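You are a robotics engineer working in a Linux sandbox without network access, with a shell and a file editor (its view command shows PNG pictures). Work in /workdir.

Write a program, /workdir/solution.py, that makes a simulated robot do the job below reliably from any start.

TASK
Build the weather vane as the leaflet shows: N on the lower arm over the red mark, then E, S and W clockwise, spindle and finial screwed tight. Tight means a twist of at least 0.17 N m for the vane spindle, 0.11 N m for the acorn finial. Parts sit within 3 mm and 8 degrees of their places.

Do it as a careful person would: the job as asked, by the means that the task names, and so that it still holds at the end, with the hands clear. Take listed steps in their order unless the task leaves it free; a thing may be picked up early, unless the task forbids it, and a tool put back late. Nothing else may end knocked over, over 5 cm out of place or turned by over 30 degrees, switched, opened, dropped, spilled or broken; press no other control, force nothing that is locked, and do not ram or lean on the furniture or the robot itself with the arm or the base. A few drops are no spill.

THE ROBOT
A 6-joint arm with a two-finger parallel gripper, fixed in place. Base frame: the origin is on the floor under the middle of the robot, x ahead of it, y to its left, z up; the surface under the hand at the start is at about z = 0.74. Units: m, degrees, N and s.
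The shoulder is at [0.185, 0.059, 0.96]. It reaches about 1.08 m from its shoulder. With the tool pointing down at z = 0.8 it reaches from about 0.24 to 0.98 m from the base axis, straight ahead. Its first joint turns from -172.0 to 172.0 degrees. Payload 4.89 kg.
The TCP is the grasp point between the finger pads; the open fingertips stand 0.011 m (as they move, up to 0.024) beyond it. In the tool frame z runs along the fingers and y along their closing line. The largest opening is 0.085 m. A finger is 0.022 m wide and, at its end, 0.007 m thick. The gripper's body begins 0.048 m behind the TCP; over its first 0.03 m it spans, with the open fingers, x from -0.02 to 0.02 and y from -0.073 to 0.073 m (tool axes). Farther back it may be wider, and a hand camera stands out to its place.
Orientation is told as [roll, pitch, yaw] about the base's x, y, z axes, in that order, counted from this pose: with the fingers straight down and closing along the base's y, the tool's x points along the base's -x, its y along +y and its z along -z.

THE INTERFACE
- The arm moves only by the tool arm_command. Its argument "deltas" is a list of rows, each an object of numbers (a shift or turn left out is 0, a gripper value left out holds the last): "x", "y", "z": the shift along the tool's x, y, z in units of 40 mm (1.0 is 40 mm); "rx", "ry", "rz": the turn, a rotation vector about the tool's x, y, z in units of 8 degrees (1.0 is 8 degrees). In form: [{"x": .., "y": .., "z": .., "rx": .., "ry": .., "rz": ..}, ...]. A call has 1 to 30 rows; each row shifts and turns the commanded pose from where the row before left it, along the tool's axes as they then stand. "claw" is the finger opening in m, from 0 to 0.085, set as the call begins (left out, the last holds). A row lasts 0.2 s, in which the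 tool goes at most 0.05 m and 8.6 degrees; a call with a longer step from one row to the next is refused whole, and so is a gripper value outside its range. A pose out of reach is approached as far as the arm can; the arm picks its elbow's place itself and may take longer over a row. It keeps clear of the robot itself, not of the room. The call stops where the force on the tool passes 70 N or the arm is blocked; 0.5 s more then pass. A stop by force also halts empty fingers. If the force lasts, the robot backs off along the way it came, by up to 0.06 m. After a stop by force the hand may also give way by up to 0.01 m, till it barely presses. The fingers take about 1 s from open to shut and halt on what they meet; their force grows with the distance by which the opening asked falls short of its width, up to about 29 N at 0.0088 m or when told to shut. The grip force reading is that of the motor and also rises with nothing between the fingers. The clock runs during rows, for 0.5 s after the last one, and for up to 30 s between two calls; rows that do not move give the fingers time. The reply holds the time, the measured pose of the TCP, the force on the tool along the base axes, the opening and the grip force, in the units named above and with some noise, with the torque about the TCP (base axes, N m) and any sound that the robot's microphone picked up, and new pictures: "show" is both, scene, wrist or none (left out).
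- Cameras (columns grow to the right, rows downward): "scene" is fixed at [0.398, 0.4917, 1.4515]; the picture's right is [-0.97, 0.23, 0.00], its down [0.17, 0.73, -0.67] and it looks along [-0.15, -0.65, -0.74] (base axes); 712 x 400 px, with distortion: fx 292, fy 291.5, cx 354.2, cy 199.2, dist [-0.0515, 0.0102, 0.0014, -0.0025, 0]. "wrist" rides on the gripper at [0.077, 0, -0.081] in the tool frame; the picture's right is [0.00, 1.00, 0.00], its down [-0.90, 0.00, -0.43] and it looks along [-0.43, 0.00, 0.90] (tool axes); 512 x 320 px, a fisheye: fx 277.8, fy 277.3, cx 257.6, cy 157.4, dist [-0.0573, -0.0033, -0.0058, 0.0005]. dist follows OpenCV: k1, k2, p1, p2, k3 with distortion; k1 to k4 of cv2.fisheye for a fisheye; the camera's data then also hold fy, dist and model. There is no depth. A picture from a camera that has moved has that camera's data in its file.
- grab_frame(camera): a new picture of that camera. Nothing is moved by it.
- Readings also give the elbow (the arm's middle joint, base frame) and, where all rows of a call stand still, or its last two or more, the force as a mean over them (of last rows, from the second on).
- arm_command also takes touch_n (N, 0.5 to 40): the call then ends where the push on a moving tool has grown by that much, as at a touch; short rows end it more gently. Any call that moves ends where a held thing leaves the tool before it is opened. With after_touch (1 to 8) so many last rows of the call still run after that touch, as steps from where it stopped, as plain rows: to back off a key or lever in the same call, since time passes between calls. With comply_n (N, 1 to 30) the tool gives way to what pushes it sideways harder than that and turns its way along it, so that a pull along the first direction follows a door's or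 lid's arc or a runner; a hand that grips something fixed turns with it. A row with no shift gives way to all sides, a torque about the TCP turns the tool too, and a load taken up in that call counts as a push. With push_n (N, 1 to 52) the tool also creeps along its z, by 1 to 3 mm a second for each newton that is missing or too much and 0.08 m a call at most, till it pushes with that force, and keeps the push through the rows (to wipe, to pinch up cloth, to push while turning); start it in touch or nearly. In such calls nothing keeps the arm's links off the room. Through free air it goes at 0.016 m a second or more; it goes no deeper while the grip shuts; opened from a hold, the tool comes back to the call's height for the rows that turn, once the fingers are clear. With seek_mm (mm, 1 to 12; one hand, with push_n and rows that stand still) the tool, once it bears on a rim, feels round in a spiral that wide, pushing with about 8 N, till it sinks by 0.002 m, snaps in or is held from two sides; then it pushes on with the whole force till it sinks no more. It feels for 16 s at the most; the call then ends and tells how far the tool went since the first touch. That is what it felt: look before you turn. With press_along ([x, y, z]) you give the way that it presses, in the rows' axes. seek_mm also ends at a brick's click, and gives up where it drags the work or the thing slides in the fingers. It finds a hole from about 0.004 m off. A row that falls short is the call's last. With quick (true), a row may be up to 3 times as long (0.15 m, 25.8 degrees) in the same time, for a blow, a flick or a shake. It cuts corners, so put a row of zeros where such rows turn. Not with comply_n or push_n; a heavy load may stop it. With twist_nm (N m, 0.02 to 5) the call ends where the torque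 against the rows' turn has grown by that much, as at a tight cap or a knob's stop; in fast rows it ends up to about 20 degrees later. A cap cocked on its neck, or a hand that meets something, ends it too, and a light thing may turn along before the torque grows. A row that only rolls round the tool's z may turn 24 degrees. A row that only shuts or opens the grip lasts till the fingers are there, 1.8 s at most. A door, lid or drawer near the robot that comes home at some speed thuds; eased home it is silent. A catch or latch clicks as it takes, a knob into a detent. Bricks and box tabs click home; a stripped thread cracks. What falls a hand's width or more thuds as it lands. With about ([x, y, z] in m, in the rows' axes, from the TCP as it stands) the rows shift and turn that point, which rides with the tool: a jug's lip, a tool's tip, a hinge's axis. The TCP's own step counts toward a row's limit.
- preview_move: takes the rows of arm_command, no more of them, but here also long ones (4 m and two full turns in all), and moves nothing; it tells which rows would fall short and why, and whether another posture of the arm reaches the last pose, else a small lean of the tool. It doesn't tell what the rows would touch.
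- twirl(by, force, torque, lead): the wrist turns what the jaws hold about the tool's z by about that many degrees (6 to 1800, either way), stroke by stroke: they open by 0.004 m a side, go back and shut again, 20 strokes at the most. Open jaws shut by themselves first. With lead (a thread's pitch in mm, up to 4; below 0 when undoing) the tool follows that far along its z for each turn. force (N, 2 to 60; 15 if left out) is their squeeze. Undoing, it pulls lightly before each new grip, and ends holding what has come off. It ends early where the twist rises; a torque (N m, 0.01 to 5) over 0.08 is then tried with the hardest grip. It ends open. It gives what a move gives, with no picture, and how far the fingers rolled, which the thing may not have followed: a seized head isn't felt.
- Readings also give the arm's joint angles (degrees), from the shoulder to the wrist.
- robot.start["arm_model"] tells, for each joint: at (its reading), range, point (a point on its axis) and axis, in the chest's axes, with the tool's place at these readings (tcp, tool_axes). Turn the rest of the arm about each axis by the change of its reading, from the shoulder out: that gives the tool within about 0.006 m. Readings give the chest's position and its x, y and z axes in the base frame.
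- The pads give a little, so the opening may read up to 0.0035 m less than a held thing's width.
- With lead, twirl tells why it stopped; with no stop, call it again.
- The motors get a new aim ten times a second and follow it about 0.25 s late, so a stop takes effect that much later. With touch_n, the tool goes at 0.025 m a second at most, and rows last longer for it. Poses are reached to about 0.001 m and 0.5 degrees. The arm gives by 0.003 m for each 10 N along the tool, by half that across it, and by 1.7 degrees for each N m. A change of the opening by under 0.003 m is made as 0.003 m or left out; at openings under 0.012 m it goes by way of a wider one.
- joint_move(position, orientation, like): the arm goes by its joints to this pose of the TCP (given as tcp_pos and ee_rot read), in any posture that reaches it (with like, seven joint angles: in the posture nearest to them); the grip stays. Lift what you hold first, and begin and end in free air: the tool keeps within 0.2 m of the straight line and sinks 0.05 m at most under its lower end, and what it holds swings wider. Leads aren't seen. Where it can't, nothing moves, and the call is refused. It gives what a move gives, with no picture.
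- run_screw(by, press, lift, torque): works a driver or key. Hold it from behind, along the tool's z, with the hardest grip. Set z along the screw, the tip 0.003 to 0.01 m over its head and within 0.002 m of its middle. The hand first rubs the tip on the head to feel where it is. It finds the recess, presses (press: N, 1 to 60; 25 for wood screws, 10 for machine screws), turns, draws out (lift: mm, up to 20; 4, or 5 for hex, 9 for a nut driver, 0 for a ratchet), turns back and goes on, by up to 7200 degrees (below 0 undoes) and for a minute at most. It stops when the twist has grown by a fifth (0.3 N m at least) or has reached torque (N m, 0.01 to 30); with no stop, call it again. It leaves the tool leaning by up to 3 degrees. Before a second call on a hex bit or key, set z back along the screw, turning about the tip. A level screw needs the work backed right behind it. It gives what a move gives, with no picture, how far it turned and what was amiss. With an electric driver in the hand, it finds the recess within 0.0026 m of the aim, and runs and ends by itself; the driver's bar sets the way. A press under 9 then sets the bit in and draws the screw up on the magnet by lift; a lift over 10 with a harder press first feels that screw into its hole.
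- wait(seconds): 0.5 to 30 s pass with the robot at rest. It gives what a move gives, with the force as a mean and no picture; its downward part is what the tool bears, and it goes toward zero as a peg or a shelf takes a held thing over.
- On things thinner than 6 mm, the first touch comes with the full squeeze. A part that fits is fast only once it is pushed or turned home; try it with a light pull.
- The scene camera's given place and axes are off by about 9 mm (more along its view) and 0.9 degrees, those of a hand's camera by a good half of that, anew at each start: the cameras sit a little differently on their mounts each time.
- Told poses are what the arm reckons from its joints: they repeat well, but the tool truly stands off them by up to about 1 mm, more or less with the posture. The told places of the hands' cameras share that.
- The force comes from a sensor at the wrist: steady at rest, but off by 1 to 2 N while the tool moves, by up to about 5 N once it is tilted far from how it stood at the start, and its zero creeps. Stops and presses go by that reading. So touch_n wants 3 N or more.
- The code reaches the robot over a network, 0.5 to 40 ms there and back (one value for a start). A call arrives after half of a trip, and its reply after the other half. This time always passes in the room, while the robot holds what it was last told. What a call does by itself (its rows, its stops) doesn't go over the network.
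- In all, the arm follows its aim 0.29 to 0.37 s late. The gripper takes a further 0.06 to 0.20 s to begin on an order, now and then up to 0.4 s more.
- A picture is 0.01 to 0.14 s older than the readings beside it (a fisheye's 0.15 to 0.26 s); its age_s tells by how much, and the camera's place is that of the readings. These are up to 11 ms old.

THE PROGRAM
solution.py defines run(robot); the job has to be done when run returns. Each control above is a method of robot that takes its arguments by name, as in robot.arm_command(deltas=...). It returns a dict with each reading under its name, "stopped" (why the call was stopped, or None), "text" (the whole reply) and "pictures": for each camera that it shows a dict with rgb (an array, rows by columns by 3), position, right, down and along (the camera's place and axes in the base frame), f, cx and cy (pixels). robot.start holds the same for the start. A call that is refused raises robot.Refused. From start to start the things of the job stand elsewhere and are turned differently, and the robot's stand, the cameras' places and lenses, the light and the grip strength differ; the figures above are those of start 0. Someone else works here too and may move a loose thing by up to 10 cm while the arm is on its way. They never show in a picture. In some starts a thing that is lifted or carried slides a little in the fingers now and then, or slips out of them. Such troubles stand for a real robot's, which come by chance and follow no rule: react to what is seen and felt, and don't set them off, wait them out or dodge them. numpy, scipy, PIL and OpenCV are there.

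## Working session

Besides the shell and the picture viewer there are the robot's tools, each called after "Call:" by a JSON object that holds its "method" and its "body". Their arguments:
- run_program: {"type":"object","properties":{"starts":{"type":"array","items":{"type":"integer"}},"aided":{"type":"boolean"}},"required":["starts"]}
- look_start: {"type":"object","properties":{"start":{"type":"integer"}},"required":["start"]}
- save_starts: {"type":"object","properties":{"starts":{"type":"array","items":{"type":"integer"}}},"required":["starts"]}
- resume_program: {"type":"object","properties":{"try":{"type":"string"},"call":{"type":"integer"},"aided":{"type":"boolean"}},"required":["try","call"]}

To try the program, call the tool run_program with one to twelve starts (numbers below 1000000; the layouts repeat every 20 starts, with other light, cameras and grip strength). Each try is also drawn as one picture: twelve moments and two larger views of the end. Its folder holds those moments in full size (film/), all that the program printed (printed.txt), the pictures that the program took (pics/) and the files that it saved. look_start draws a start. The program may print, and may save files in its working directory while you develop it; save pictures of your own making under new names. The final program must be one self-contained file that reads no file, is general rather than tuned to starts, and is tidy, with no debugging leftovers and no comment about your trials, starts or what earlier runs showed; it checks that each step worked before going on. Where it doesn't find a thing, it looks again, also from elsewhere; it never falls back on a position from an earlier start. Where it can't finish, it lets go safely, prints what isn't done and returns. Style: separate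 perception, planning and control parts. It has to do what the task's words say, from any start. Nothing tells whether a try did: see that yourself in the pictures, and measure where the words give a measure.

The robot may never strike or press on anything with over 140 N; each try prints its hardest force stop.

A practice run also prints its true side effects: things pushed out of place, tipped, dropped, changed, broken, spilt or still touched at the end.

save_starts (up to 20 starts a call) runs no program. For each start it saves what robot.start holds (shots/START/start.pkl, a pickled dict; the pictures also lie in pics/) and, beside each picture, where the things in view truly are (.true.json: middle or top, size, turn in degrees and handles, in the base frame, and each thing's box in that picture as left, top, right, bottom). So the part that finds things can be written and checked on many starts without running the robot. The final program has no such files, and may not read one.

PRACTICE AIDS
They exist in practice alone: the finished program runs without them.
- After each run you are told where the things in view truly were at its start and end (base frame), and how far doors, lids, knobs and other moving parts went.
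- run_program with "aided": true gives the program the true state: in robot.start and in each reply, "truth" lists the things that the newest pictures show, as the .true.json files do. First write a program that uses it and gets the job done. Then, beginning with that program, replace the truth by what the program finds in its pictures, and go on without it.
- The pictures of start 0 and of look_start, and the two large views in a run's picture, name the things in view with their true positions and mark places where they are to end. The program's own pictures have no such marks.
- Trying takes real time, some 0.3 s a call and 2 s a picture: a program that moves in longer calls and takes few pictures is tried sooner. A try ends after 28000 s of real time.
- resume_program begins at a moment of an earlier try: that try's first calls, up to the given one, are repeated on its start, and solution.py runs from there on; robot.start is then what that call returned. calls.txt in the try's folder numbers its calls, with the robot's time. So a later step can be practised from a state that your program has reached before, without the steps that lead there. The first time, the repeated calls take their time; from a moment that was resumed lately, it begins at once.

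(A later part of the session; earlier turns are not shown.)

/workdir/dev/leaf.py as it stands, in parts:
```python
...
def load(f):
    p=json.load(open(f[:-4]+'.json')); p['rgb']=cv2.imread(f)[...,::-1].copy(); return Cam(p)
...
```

View /workdir/pics/a.png

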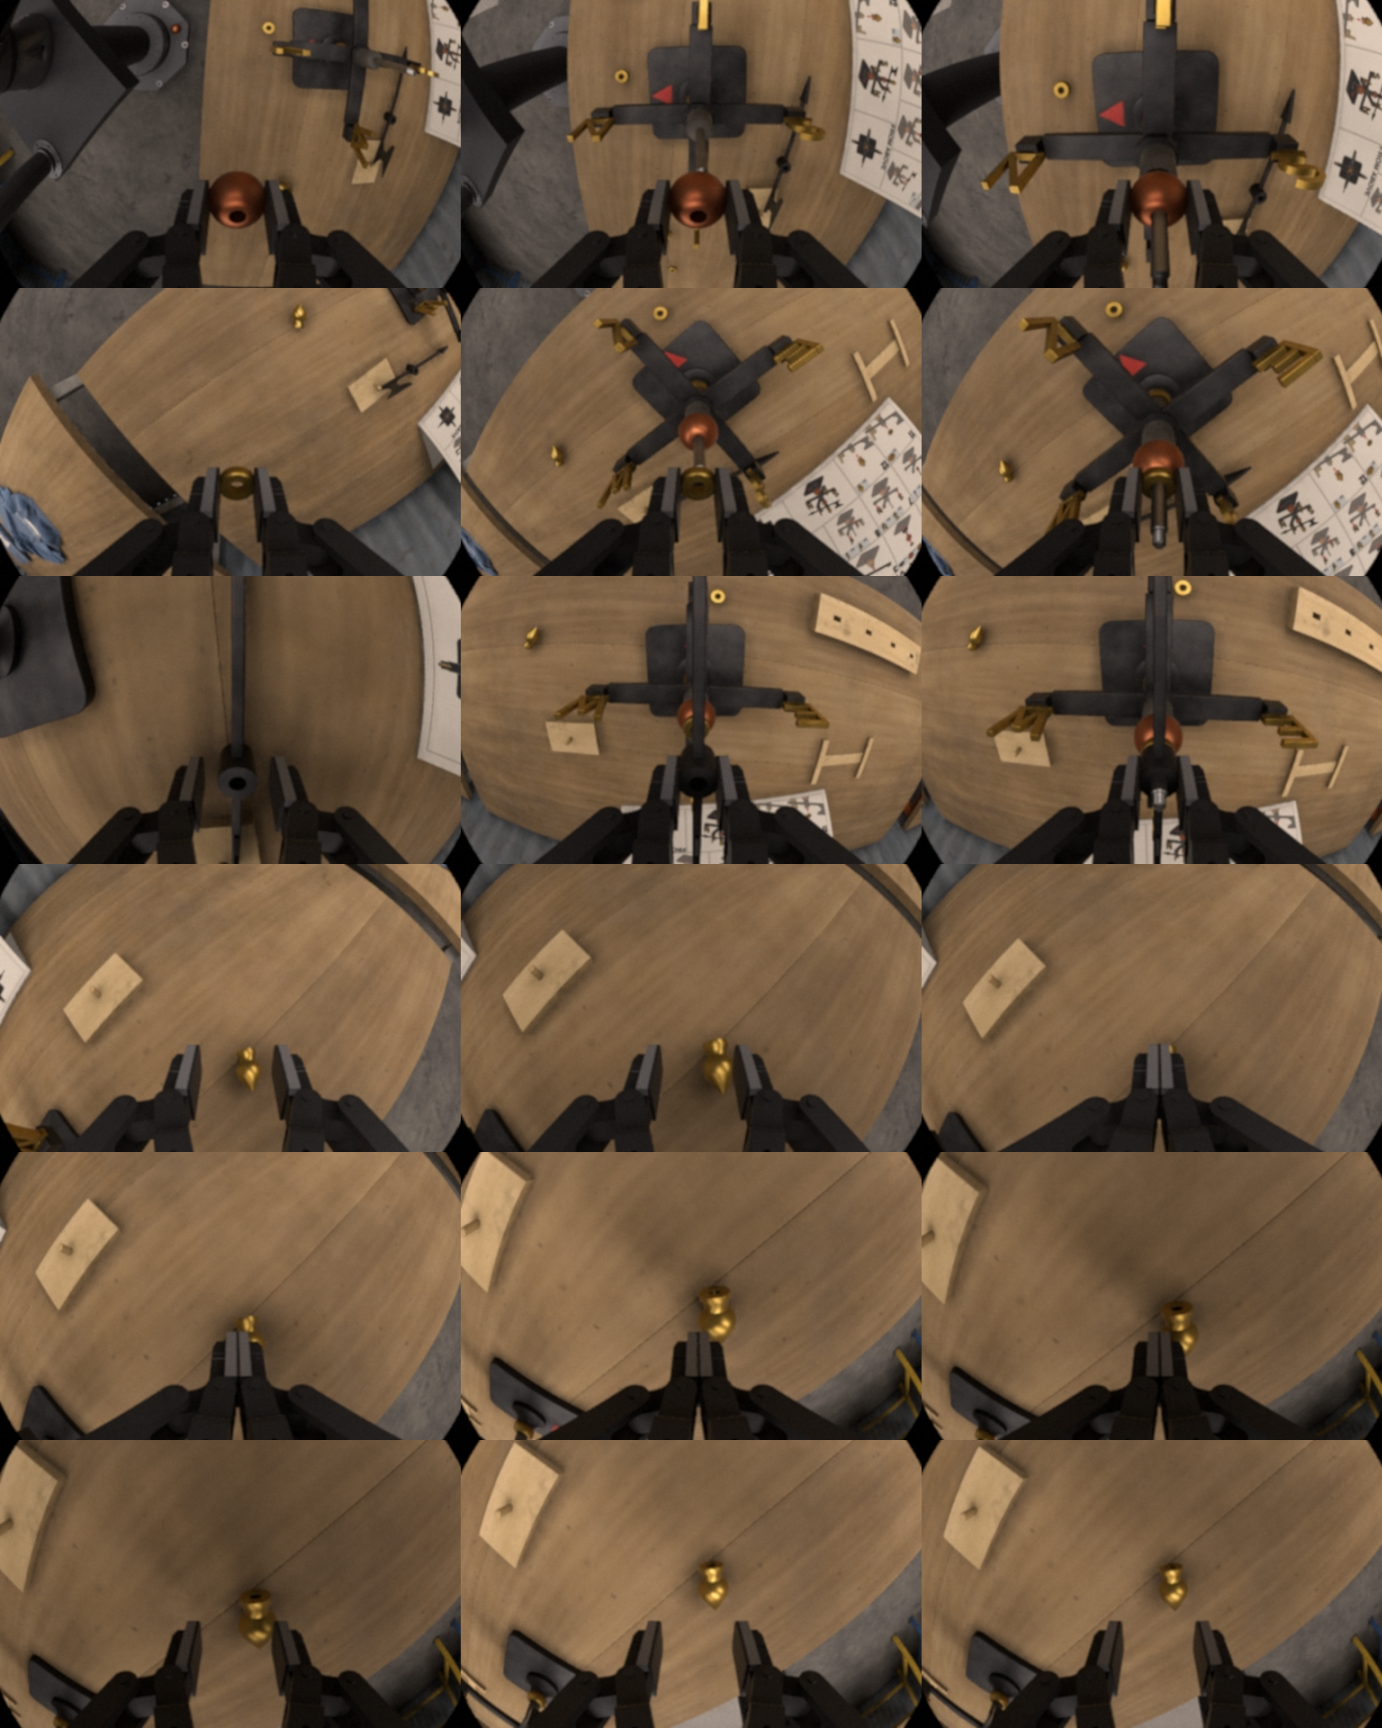

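```bash
cd /workdir/dev; cat > t.py <<'E'
import pickle,numpy as np
for i in (0,4,9):
    s=pickle.load(open(f'../shots/{i}/start.pkl','rb'))
    print({k:v for k,v in s.items() if k not in('pictures','text','arm_model','truth')})
    m=s['arm_model']
    if i==0: print(s['text'])
    for k,v in m.items():
        if isinstance(v,list) and isinstance(v[0],dict):
            for j in v: print('  ',j)
        else: print(k,v)
E
python3 t.py; grep -h "joints allow" ../runs/*/printed.txt | head -3; python3 - <<'E'
import pickle
L=pickle.load(open('../runs/013_start4/log.pkl','rb'))
print(L[16]['o']['text'])
E
```

```text
{'stopped': None, 'clock': 0.0, 'tcp_pos': [0.4152, -0.4359, 0.9993], 'ee_rot': [0.0, 0.0, 0.0], 'contact_force': [0.0, 0.0, 0.0], 'ft_torque': [0.0, 0.0, 0.0], 'width': 0.0851, 'grasp_force': 0.1, 'joint angles': [-64.6, 10.6, 0.0, 99.7, 110.3, 90.0, -64.6], 'elbow': [0.0998, -0.068, 1.378], 'chest position': [-0.0001, 0.0001, 0.9601], 'chest axes': [[1.0, 0.0, 0.0], [0.0, 1.0, 0.0], [0.0, 0.0, 1.0]]}
clock: 0.0
tcp_pos: [0.4152, -0.4359, 0.9993]
ee_rot: [0.0, 0.0, 0.0]
contact_force: [0.0, 0.0, 0.0]
ft_torque: [0.0, 0.0, 0.0]
width: 0.0851
grasp_force: 0.1
joint angles: [-64.6, 10.6, 0.0, 99.7, 110.3, 90.0, -64.6]
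elbow: [0.0998, -0.068, 1.378]
chest position: [-0.0001, 0.0001, 0.9601]
chest axes: [[1.0, 0.0, 0.0], [0.0, 1.0, 0.0], [0.0, 0.0, 1.0]]
at [-64.63, 10.64, 0.0, 99.71, 110.33, 90.0, -64.6]
range [[-170.0, 170.0], [-95.0, 112.0], [0.0, 0.0], [2.0, 164.0], [-66.0, 273.0], [-170.0, 170.0], [-175.0, 175.0]]
point [[0.06, 0.0, 0.0], [0.1847, 0.0591, 0.0], [0.1847, 0.0591, 0.0], [0.0999, -0.0679, 0.4177], [0.2574, -0.4, 0.2814], [0.3722, -0.3456, 0.2814], [0.415, -0.4359, 0.1814]]
axis [[0.0, 0.0, 1.0], [0.9035, 0.4285, 0.0], [0.0, 0.0, 0.0], [0.9035, 0.4285, 0.0], [-0.9035, -0.4285, 0.0], [-0.4285, 0.9035, 0.0002], [-0.0002, 0.0002, -1.0]]
slides [False, False, False, False, False, False, False]
tcp [0.415, -0.4359, 0.0393]
tool_axes [[-1.0, 0.0005, 0.0002], [0.0005, 1.0, 0.0002], [-0.0002, 0.0002, -1.0]]
{'stopped': None, 'clock': 0.0, 'tcp_pos': [0.1809, -0.5366, 1.0047], 'ee_rot': [0.0, 0.0, -0.1], 'contact_force': [0.0, 0.0, 0.0], 'ft_torque': [0.0, 0.0, 0.0], 'width': 0.0852, 'grasp_force': 0.0, 'joint angles': [-91.4, 8.8, 0.0, 101.1, 109.9, 90.0, -91.3], 'elbow': [0.065, -0.0649, 1.38], 'chest position': [-0.0001, -0.0, 0.96], 'chest axes': [[1.0, 0.0, 0.0], [0.0, 1.0, 0.0], [0.0, 0.0, 1.0]]}
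at [-91.39, 8.78, 0.0, 101.08, 109.87, 89.98, -91.3]
range [[-170.0, 170.0], [-95.0, 112.0], [0.0, 0.0], [2.0, 164.0], [-66.0, 273.0], [-170.0, 170.0], [-175.0, 175.0]]
point [[0.06, 0.0, 0.0], [0.198, -0.0033, 0.0], [0.198, -0.0033, 0.0], [0.0654, -0.065, 0.42], [0.0565, -0.4336, 0.2868], [0.1835, -0.4367, 0.2868], [0.1811, -0.5367, 0.1868]]
axis [[0.0, 0.0, 1.0], [0.9997, -0.0242, 0.0], [0.0, 0.0, 0.0], [0.9997, -0.0242, 0.0], [-0.9997, 0.0242, 0.0], [0.0242, 0.9997, -0.0001], [0.0003, -0.0001, -1.0]]
slides [False, False, False, False, False, False, False]
tcp [0.1811, -0.5367, 0.0448]
tool_axes [[-1.0, 0.0014, -0.0003], [0.0014, 1.0, -0.0001], [0.0003, -0.0001, -1.0]]
{'stopped': None, 'clock': 0.0, 'tcp_pos': [0.5959, -0.1162, 1.0597], 'ee_rot': [-0.1, -0.1, 0.0], 'contact_force': [0.0, 0.0, 0.0], 'ft_torque': [0.0, 0.0, 0.0], 'width': 0.0853, 'grasp_force': 0.1, 'joint angles': [-26.3, 6.5, 0.0, 95.4, 102.0, 90.0, -26.4], 'elbow': [0.106, -0.015, 1.3818], 'chest position': [-0.0002, -0.0, 0.96], 'chest axes': [[1.0, 0.0, 0.0], [0.0, 1.0, 0.0], [0.0, 0.0, 1.0]]}
at [-26.34, 6.47, 0.0, 95.39, 101.95, 90.02, -26.37]
range [[-170.0, 170.0], [-95.0, 112.0], [0.0, 0.0], [2.0, 164.0], [-66.0, 273.0], [-170.0, 170.0], [-175.0, 175.0]]
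point [[0.06, 0.0, 0.0], [0.1212, 0.1237, 0.0], [0.1212, 0.1237, 0.0], [0.106, -0.015, 0.4223], [0.4498, -0.1852, 0.3417], [0.5062, -0.0714, 0.3417], [0.5959, -0.1158, 0.2419]]
axis [[0.0, 0.0, 1.0], [0.4437, 0.8962, 0.0], [0.0, 0.0, 0.0], [0.4437, 0.8962, 0.0], [-0.4437, -0.8962, 0.0], [-0.8962, 0.4437, -0.0017], [0.0013, -0.0011, -1.0]]
slides [False, False, False, False, False, False, False]
tcp [0.5961, -0.116, 0.0999]
tool_axes [[-1.0, -0.0006, -0.0013], [-0.0006, 1.0, -0.0011], [0.0013, -0.0011, -1.0]]
joints allow a turn about the tool's z of: [190.0, -150.0]
clock: 777.0
tcp_pos: [0.2424, -0.521, 0.8128]
ee_rot: [-0.8, 45.0, 90.2]
contact_force: [0.5, -1.3, 2.2]
ft_torque: [0.4, 0.09, -0.05]
width: 0.0403
grasp_force: 0.1
joint angles: [-82.9, 36.3, 0.0, 136.8, 218.0, 94.0, -175.1]
elbow: [0.0979, -0.2489, 1.303]
out of reach, approached as far as the arm can: row 1 (row 1: joint 6 at its end (1 is at the shoulder); short by 0.023 m and 4.0 degrees)
joints allow a turn about the tool's z of: [350.0, 0.0]
chest position: [-0.0001, -0.0, 0.96]
chest axes: [[1.0, 0.0, 0.0], [0.0, 1.0, 0.0], [0.0, 0.0, 1.0]]
```

```bash
cd /workdir; ls runs/013_start4/film | head -30
```

```text
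00_499s.png
01_525s.png
02_553s.png
03_584s.png
04_616s.png
05_647s.png
06_680s.png
07_718s.png
08_720s.png
09_760s.png
10_763s.png
11_795s.png
```

View /workdir/runs/013_start4/film.png

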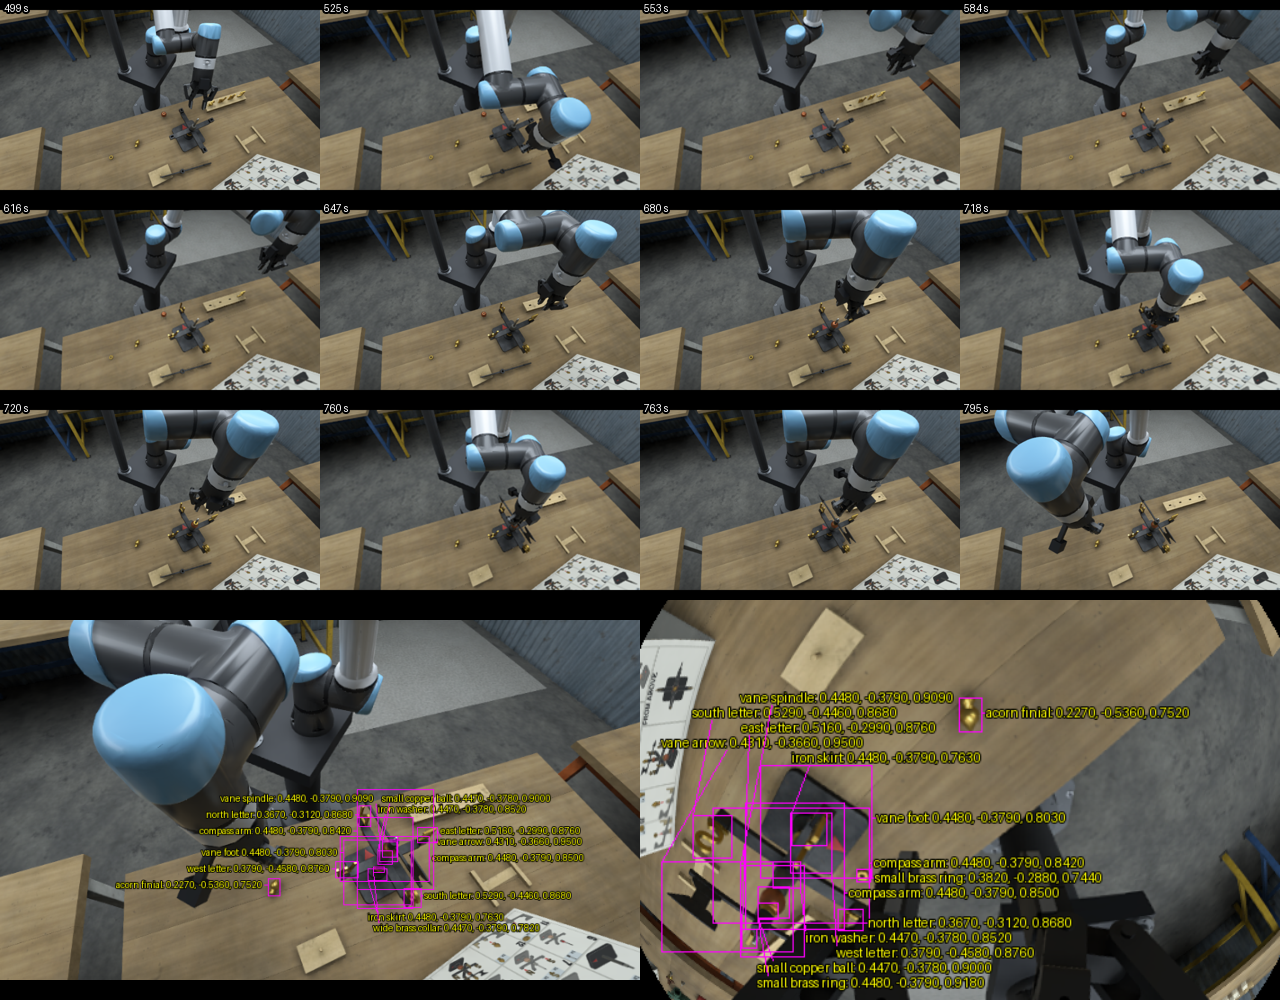

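```bash
mkdir -p /workdir/src; cd /workdir/src; cat > a_base.py <<'E'
"""Builds the weather vane of the leaflet with a six-joint arm and its hand camera.

The file has five parts: geometry and the kit's shapes, perception, planning, control, and the job itself.
Lengths are in metres and angles in degrees; the kit's drawings are written in millimetres.
"""
from dataclasses import dataclass, field
from itertools import product

import cv2
import numpy as np
from scipy.spatial.transform import Rotation

# ======================================================================================================================
# Geometry
# ======================================================================================================================

MM = 0.001
TABLE_Z = 0.74
X, Y, UP = np.eye(3)
FINGERS_DOWN = np.diag([-1.0, 1.0, -1.0])


def unit(v):
    return v / (np.linalg.norm(v, axis=-1, keepdims=True) + 1e-12)


def wrap(angle):
    return (angle + 180.0) % 360.0 - 180.0


def heading(angle):
    return np.array([np.cos(np.radians(angle)), np.sin(np.radians(angle)), 0.0])


def bearing(v):
    return float(np.degrees(np.arctan2(v[1], v[0])))


def angle_between(a, b):
    return float(np.degrees(np.arccos(np.clip(unit(a) @ unit(b), -1.0, 1.0))))


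def turn(rotvec):
    """Rotation matrix of a rotation vector in degrees."""
    return cv2.Rodrigues(np.radians(np.asarray(rotvec, float)))[0]


def rotvec_of(rotation):
    return Rotation.from_matrix(rotation).as_rotvec(degrees=True)


def swing(a, b):
    """Rotation vector of the shortest turn from direction a to direction b."""
    return unit(np.cross(a, b)) * angle_between(a, b)


class Pose:
    """A rigid placement: position p and rotation matrix R."""

    def __init__(self, p=(0.0, 0.0, 0.0), R=None):
        self.p = np.array(p, float)
        self.R = np.eye(3) if R is None else R

    def __mul__(self, other):
        return Pose(self.p + self.R @ other.p, self.R @ other.R)

    def __call__(self, points):
        return np.asarray(points) @ self.R.T + self.p

    def inverse(self):
        return Pose(-self.R.T @ self.p, self.R.T)

    def shifted(self, shift):
        return Pose(self.p + shift, self.R)

    def raised(self, height):
        return self.shifted(UP * height)

    def turned(self, rotvec, about=None):
        about = self.p if about is None else about
        R = turn(rotvec)
        return Pose(about + R @ (self.p - about), R @ self.R)

    def gap(self, other):
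        """Distance and angle to another pose."""
        return float(np.linalg.norm(self.p - other.p)), float(np.linalg.norm(rotvec_of(self.R.T @ other.R)))

    @property
    def yaw(self):
        return bearing(self.R[:, 0])

    @property
    def lean(self):
        return angle_between(self.R[:, 2], UP)


def upright(p, yaw=0.0):
    return Pose(p, turn(UP * yaw))


def hand_rotation(yaw, tilt=0.0):
    """Fingers down, the camera behind them as seen along yaw; a positive tilt swings the fingers away from it."""
    return turn(UP * yaw) @ turn(Y * -tilt) @ FINGERS_DOWN
E
cat > ../dev/kin.py <<'E'
import sys; sys.path.insert(0,'/workdir/src')
from a_base import *
class Kinematics:
    """The arm's elbow-up posture in closed form, with the link lengths of the robot's own model."""

    def __init__(self, start):
        model = start["arm_model"]
        point, axis = np.array(model["point"]), np.array(model["axis"])
        side = axis[1]

        def flat(v):
            return float(np.linalg.norm(v - side * (v @ side)))

        self.shoulder = point[0] + start["chest position"]
        self.upper_arm, self.forearm = flat(point[3] - point[1]), flat(point[4] - point[3])
        self.offset = float((point[5] - point[0]) @ side)
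        self.wrist = float((point[5] - point[6]) @ axis[5])
        self.hand = float((model["tcp"] - point[5]) @ axis[6])
        self.elbow_range, self.roll_range = model["range"][3], model["range"][6]

    def solve(self, tool):
        """Base angle, elbow bend, wrist roll and the places of the wrist's joints, or None where out of reach."""
        along = tool.R[:, 2]
        centre = tool.p - along * self.hand
        reach = centre - self.shoulder
        radius = np.hypot(reach[0], reach[1])
        if radius < self.offset + 0.1:
            return None
        base = bearing(reach) - np.degrees(np.arcsin(self.offset / radius))
        side = heading(base + 90.0)
        if abs(side @ along) > 0.9:
            return None
        axis = unit(np.cross(side, along))
        knuckle = centre + axis * self.wrist
        span = np.linalg.norm(knuckle - side * self.offset - self.shoulder)
        cosine = (span ** 2 - self.upper_arm ** 2 - self.forearm ** 2) / (2 * self.upper_arm * self.forearm)
        bend = np.degrees(np.arccos(np.clip(cosine, -1.0, 1.0)))
        roll = np.degrees(np.arctan2(np.cross(axis, tool.R[:, 0]) @ along, axis @ tool.R[:, 0]))
        return base,bend,roll
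if __name__=='__main__':
    import pickle
    s=pickle.load(open('/workdir/shots/4/start.pkl','rb')); k=Kinematics(s); print(k.__dict__)
    for r in ('004','005','013'):
      for l in pickle.load(open(f'/workdir/runs/{r}_start4/log.pkl','rb'))[::3]:
        o=l['o']; T=Pose(o['tcp_pos'],Rotation.from_euler('xyz',o['ee_rot'],degrees=True).as_matrix()@FINGERS_DOWN)
        print(np.round(k.solve(T),1),o['joint angles'],[x[:200] for x in o['text'].split('\n') if 'out of' in x])
E
python3 ../dev/kin.py
```

```text
{'shoulder': array([0.0599, 0.    , 0.96  ]), 'upper_arm': 0.42498332367511166, 'forearm': 0.39202985789427885, 'offset': 0.13403109, 'wrist': 0.10001807999999998, 'hand': 0.24200928, 'elbow_range': [2.0, 164.0], 'roll_range': [-175.0, 175.0]}
[-58.1  99.2 -12.8] [-58.1, 8.8, 0.0, 99.2, 98.3, 92.2, -12.9] []
[ -52.1  114.  -143.9] [-52.1, 3.0, 0.0, 113.9, 132.7, 102.3, -143.9] []
[-55.5  81.4  -9.5] [-55.6, 30.0, 0.0, 81.4, 86.7, 94.6, -9.5] []
[-67.9 113.2 113.1] [-67.9, 1.4, 0.0, 113.2, 122.0, 71.5, 113.1] []
[-44.8 136.8  28.4] [-44.8, 20.5, 0.0, 136.9, 195.5, 115.3, 28.4] []
[-55.3 158.8  -8.9] [-55.3, 15.9, 0.0, 158.9, 204.1, 85.0, -8.9] []
[-87.3 104.3   2.4] [-87.3, 29.4, 0.0, 104.2, 108.6, 89.2, 2.4] []
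[-44.  119.4   1.3] [-44.0, 32.9, 0.0, 119.4, 182.0, 90.4, 1.2] []
[-93.4  59.1  -3.2] [-93.4, 49.0, 0.0, 59.2, 83.0, 91.6, -3.2] []
[-88.2  58.6   1.4] [-88.2, 41.2, 0.0, 58.7, 74.6, 89.3, 1.4] []
[-19.9  50.1  17.2] [-19.9, 52.9, 0.0, 50.1, 79.2, 81.9, 17.3] []
[-25.6  87.8  17.7] [-25.6, 27.6, 0.0, 87.8, 91.6, 81.7, 17.7] []
[-78.   84.6 -30.5] [-78.0, 34.1, 0.0, 84.5, 97.1, 103.1, -30.5] []
[-86.5 130.7   2.4] [-86.6, 32.1, 0.0, 130.7, 207.7, 92.5, 2.4] []
[-64.7 109.8 -13.4] [-64.7, 32.5, 0.0, 109.8, 166.4, 83.7, -13.4] []
[-86.2  86.2   3.4] [-86.3, 40.1, 0.0, 86.1, 101.5, 88.4, 3.4] []
[-12.8  99.7  24.7] [-12.8, 38.4, 0.0, 99.7, 156.2, 98.9, 24.8] []
[-77.4  79.5 -17.4] [-77.4, 47.0, 0.0, 79.5, 126.4, 89.7, -17.5] []
[-77.4  79.5 -17.4] [-77.4, 47.0, 0.0, 79.4, 126.4, 89.7, -17.5] []
[-76.2 138.1  53.8] [-76.2, 4.2, 0.0, 138.1, 142.3, 90.1, 53.8] []
[-58.9 103.5  71.1] [-58.9, 7.5, 0.0, 103.5, 111.0, 89.7, 71.0] []
[-94.2  96.3 -14.5] [-94.2, 39.5, 0.0, 96.3, 136.3, 90.0, -14.5] []
[-58.5 108.2  21.8] [-58.5, 11.7, 0.0, 108.2, 119.7, 90.5, 21.8] []
[-64.1  68.6  75.7] [-64.1, 27.8, 0.0, 68.6, 96.0, 90.1, 75.8] []
[ -82.7  137.6 -175.1] [-82.8, 25.7, 0.0, 137.7, 208.1, 95.0, -175.1] []
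[ -84.3  131.9 -175.6] [-84.3, 25.7, 0.0, 131.9, 188.1, 92.4, -175.6] ['out of reach, approached as far as the arm can: row 4 (row 4: joint 6 at its end (1 is at the shoulder); short by 0.003 m and 5.0 degrees)']
[ -84.2  106.5 -175.3] [-84.2, 30.5, 0.0, 106.5, 131.5, 91.9, -175.3] []
```

```bash
cd /workdir/src; cat > c_camera.py <<'E'


# ======================================================================================================================
# Perception
# ======================================================================================================================

class Camera:
    """The hand's fisheye as it stood for one picture."""

    def __init__(self, picture):
        u, _, v = np.linalg.svd(np.array([picture["right"], picture["down"], picture["along"]], float).T)
        self.told = self.pose = Pose(picture["position"], u @ v)
        self.focal = np.array([picture["f"], picture["fy"]], float)
        self.middle = np.array([picture["cx"], picture["cy"]], float)
        self.dist = np.array(picture["dist"], float)

    def correct(self, mount):
        """Applies the mount's error: a shift and a rotation vector in the camera's own axes."""
        self.pose = self.told * Pose(mount[:3], turn(mount[3:]))

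    def project(self, points):
        return self.project_local((np.asarray(points) - self.pose.p) @ self.pose.R)

    def project_local(self, q):
        radius = np.hypot(q[..., 0], q[..., 1]) + 1e-12
        angle = np.minimum(np.arctan2(radius, q[..., 2]), 1.25)
        a2, k = angle * angle, self.dist
        scale = angle * (1 + a2 * (k[0] + a2 * (k[1] + a2 * (k[2] + a2 * k[3])))) / radius
        return q[..., :2] * scale[..., None] * self.focal + self.middle
E
cat > ../dev/col_lib.py <<'E'
import pickle,time
class Kin:
    def __init__(self, start):
        self.shoulder=np.array([0.06,0,0.96])
    def solve(self, tool):
        along = tool.R[:, 2]; centre = tool.p - along * 0.242; reach = centre - self.shoulder; radius = np.hypot(reach[0], reach[1])
        base = bearing(reach) - np.degrees(np.arcsin(min(1,0.134 / radius))); side = heading(base + 90.0)
        axis = unit(np.cross(side, along)); knuckle = centre + axis * 0.1
        span = np.linalg.norm(knuckle - side * 0.134 - self.shoulder)
        bend = np.degrees(np.arccos(np.clip((span ** 2 - .425 ** 2 - .392 ** 2) / (2 * .425*.392), -1.0, 1.0)))
        roll = np.degrees(np.arctan2(np.cross(axis, tool.R[:, 0]) @ along, axis @ tool.R[:, 0]))
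        return base,bend,roll
K=Kin(None)
def glide(a,b):
    def split(t):
        s=swing(-UP,t.R[:,2]); base,_,roll=K.solve(t)
        yaw=bearing(-(turn(-s)@t.R)[:,0]); yaw=base-roll+wrap(yaw-(base-roll)); r=t.p-K.shoulder
        return np.array([np.hypot(*r[:2]),bearing(r),t.p[2],yaw,*s])
    A,B=split(a),split(b); n=int(max(a.gap(b)[0]/0.02,abs(A[3]-B[3])/6,np.linalg.norm(A[4:]-B[4:])/5))+1
    out=[]
    for q in np.linspace(A,B,n+1)[1:]:
        p=K.shoulder+heading(q[1])*q[0]; p[2]=q[2]; out.append(Pose(p,turn(q[4:])@hand_rotation(q[3])))
    return out
class Hand:
    def __init__(s,robot): s.robot=robot; s.take(robot.start)
    def take(s,o):
        s.reply=o; s.pose=Pose(o['tcp_pos'],Rotation.from_euler('xyz',o['ee_rot'],degrees=True).as_matrix()@FINGERS_DOWN); s.width=o['width']; return o
    def follow(s,way,step=0.04,**k):
        way=[s.pose]+list(way)
        cost=np.cumsum([0]+[max(g[0]/step,g[1]/7.5,1e-6) for g in (a.gap(b) for a,b in zip(way,way[1:]))])
        def at(c):
            i=min(np.searchsorted(cost,c,'right'),len(way)-1); a,b=way[i-1],way[i]; f=(c-cost[i-1])/(cost[i]-cost[i-1])
            return Pose(a.p+(b.p-a.p)*f,a.R@turn(rotvec_of(a.R.T@b.R)*f))
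        legs=np.linspace(0,cost[-1],int(cost[-1]//26)+2)
        for c0,c1 in zip(legs,legs[1:]):
            n=int(np.ceil(c1-c0))+2; pace=np.minimum(np.minimum(np.arange(1,n+1),np.arange(n,0,-1)),3.0)
            rows=[];last=s.pose
            for c in c0+(c1-c0)*np.cumsum(pace)/pace.sum():
                nxt=at(c); d=last.inverse()*nxt; last=nxt
                rows.append(dict(zip(('x','y','z','rx','ry','rz'),map(float,[*d.p/0.04,*rotvec_of(d.R)/8]))))
            o=s.take(s.robot.arm_command(deltas=rows,**k))
            if o['stopped'] or 'out of reach' in o['text']: print('STOP',o['stopped'],[l for l in o['text'].split('\n') if 'reach' in l]); return False
        return True
    def look(s): return s.take(s.robot.arm_command(deltas=[{}],show='wrist'))
LOG=[]
def snap(h,tag):
    o=h.look(); LOG.append(dict(tag=tag,pic=o['pictures']['wrist'],o={k:v for k,v in o.items() if k not in('pictures','truth')},truth=o.get('truth'))); return o
EYE=Pose([0.077,0,-0.081],np.array([[0,1,0],[-0.9026,0,-0.4305],[-0.4305,0,0.9026]]).T)
def viewpose(target,dist,yaw,tilt,aim=(0,0)):
    R=hand_rotation(yaw,tilt); d=EYE.R@turn([aim[1],aim[0],0])@UP
    return Pose(np.array(target)-R@(EYE.p+d*dist),R)
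E
cat > ../dev/col1.py <<'E'
def run(robot):
    h=Hand(robot); T={}
    def note(o):
        for t in o.get('truth',[]): T[(t['name'],tuple(np.round(t['centre'],2)))]=t
    note(robot.start); t0=time.time()
    h.follow([h.pose.raised(1.09-h.pose.p[2])])
    az=[15,-13,-41,-69,-97]
    for r,tilt,zz,A in ((0.52,-20,1.09,az),(0.76,-5,1.09,az[::-1])):
        for a in A:
            p=K.shoulder+heading(a)*r; p[2]=zz
            h.follow(glide(h.pose,Pose(p,hand_rotation(a,tilt)))); note(snap(h,'survey'))
    f=[t for t in T.values() if t['name']=='vane foot'][0]; c=np.array([*f['centre'][:2],0.752]); a=bearing(c-K.shoulder)
    for d,yaw,tilt,aim in ((0.33,0,-25,(0,8)),(0.3,80,-10,(15,10)),(0.3,140,-25,(-25,8)),(0.3,-70,-15,(-20,10)),(0.3,-150,-25,(25,8)),(0.29,-100,10,(0,12)),(0.3,0,10,(10,10))):
        v=viewpose(c,d,a+yaw,tilt,aim)
        h.follow([h.pose.raised(max(0,1.0-h.pose.p[2]))]); w=v.raised(max(0,1.0-v.p[2])); h.follow(glide(h.pose,w)+[v]); note(snap(h,'cal')); print(v.p.round(3),h.pose.gap(v))
    h.follow([h.pose.raised(1.05-h.pose.p[2])])
    pickle.dump(dict(log=LOG,things=list(T.values())),open('log.pkl','wb')); print(len(T),time.time()-t0)
E
cd ..; cat src/a_base.py src/c_camera.py dev/col_lib.py dev/col1.py > solution.py; python3 -c "
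import solution"
```

```text
(no output)
```

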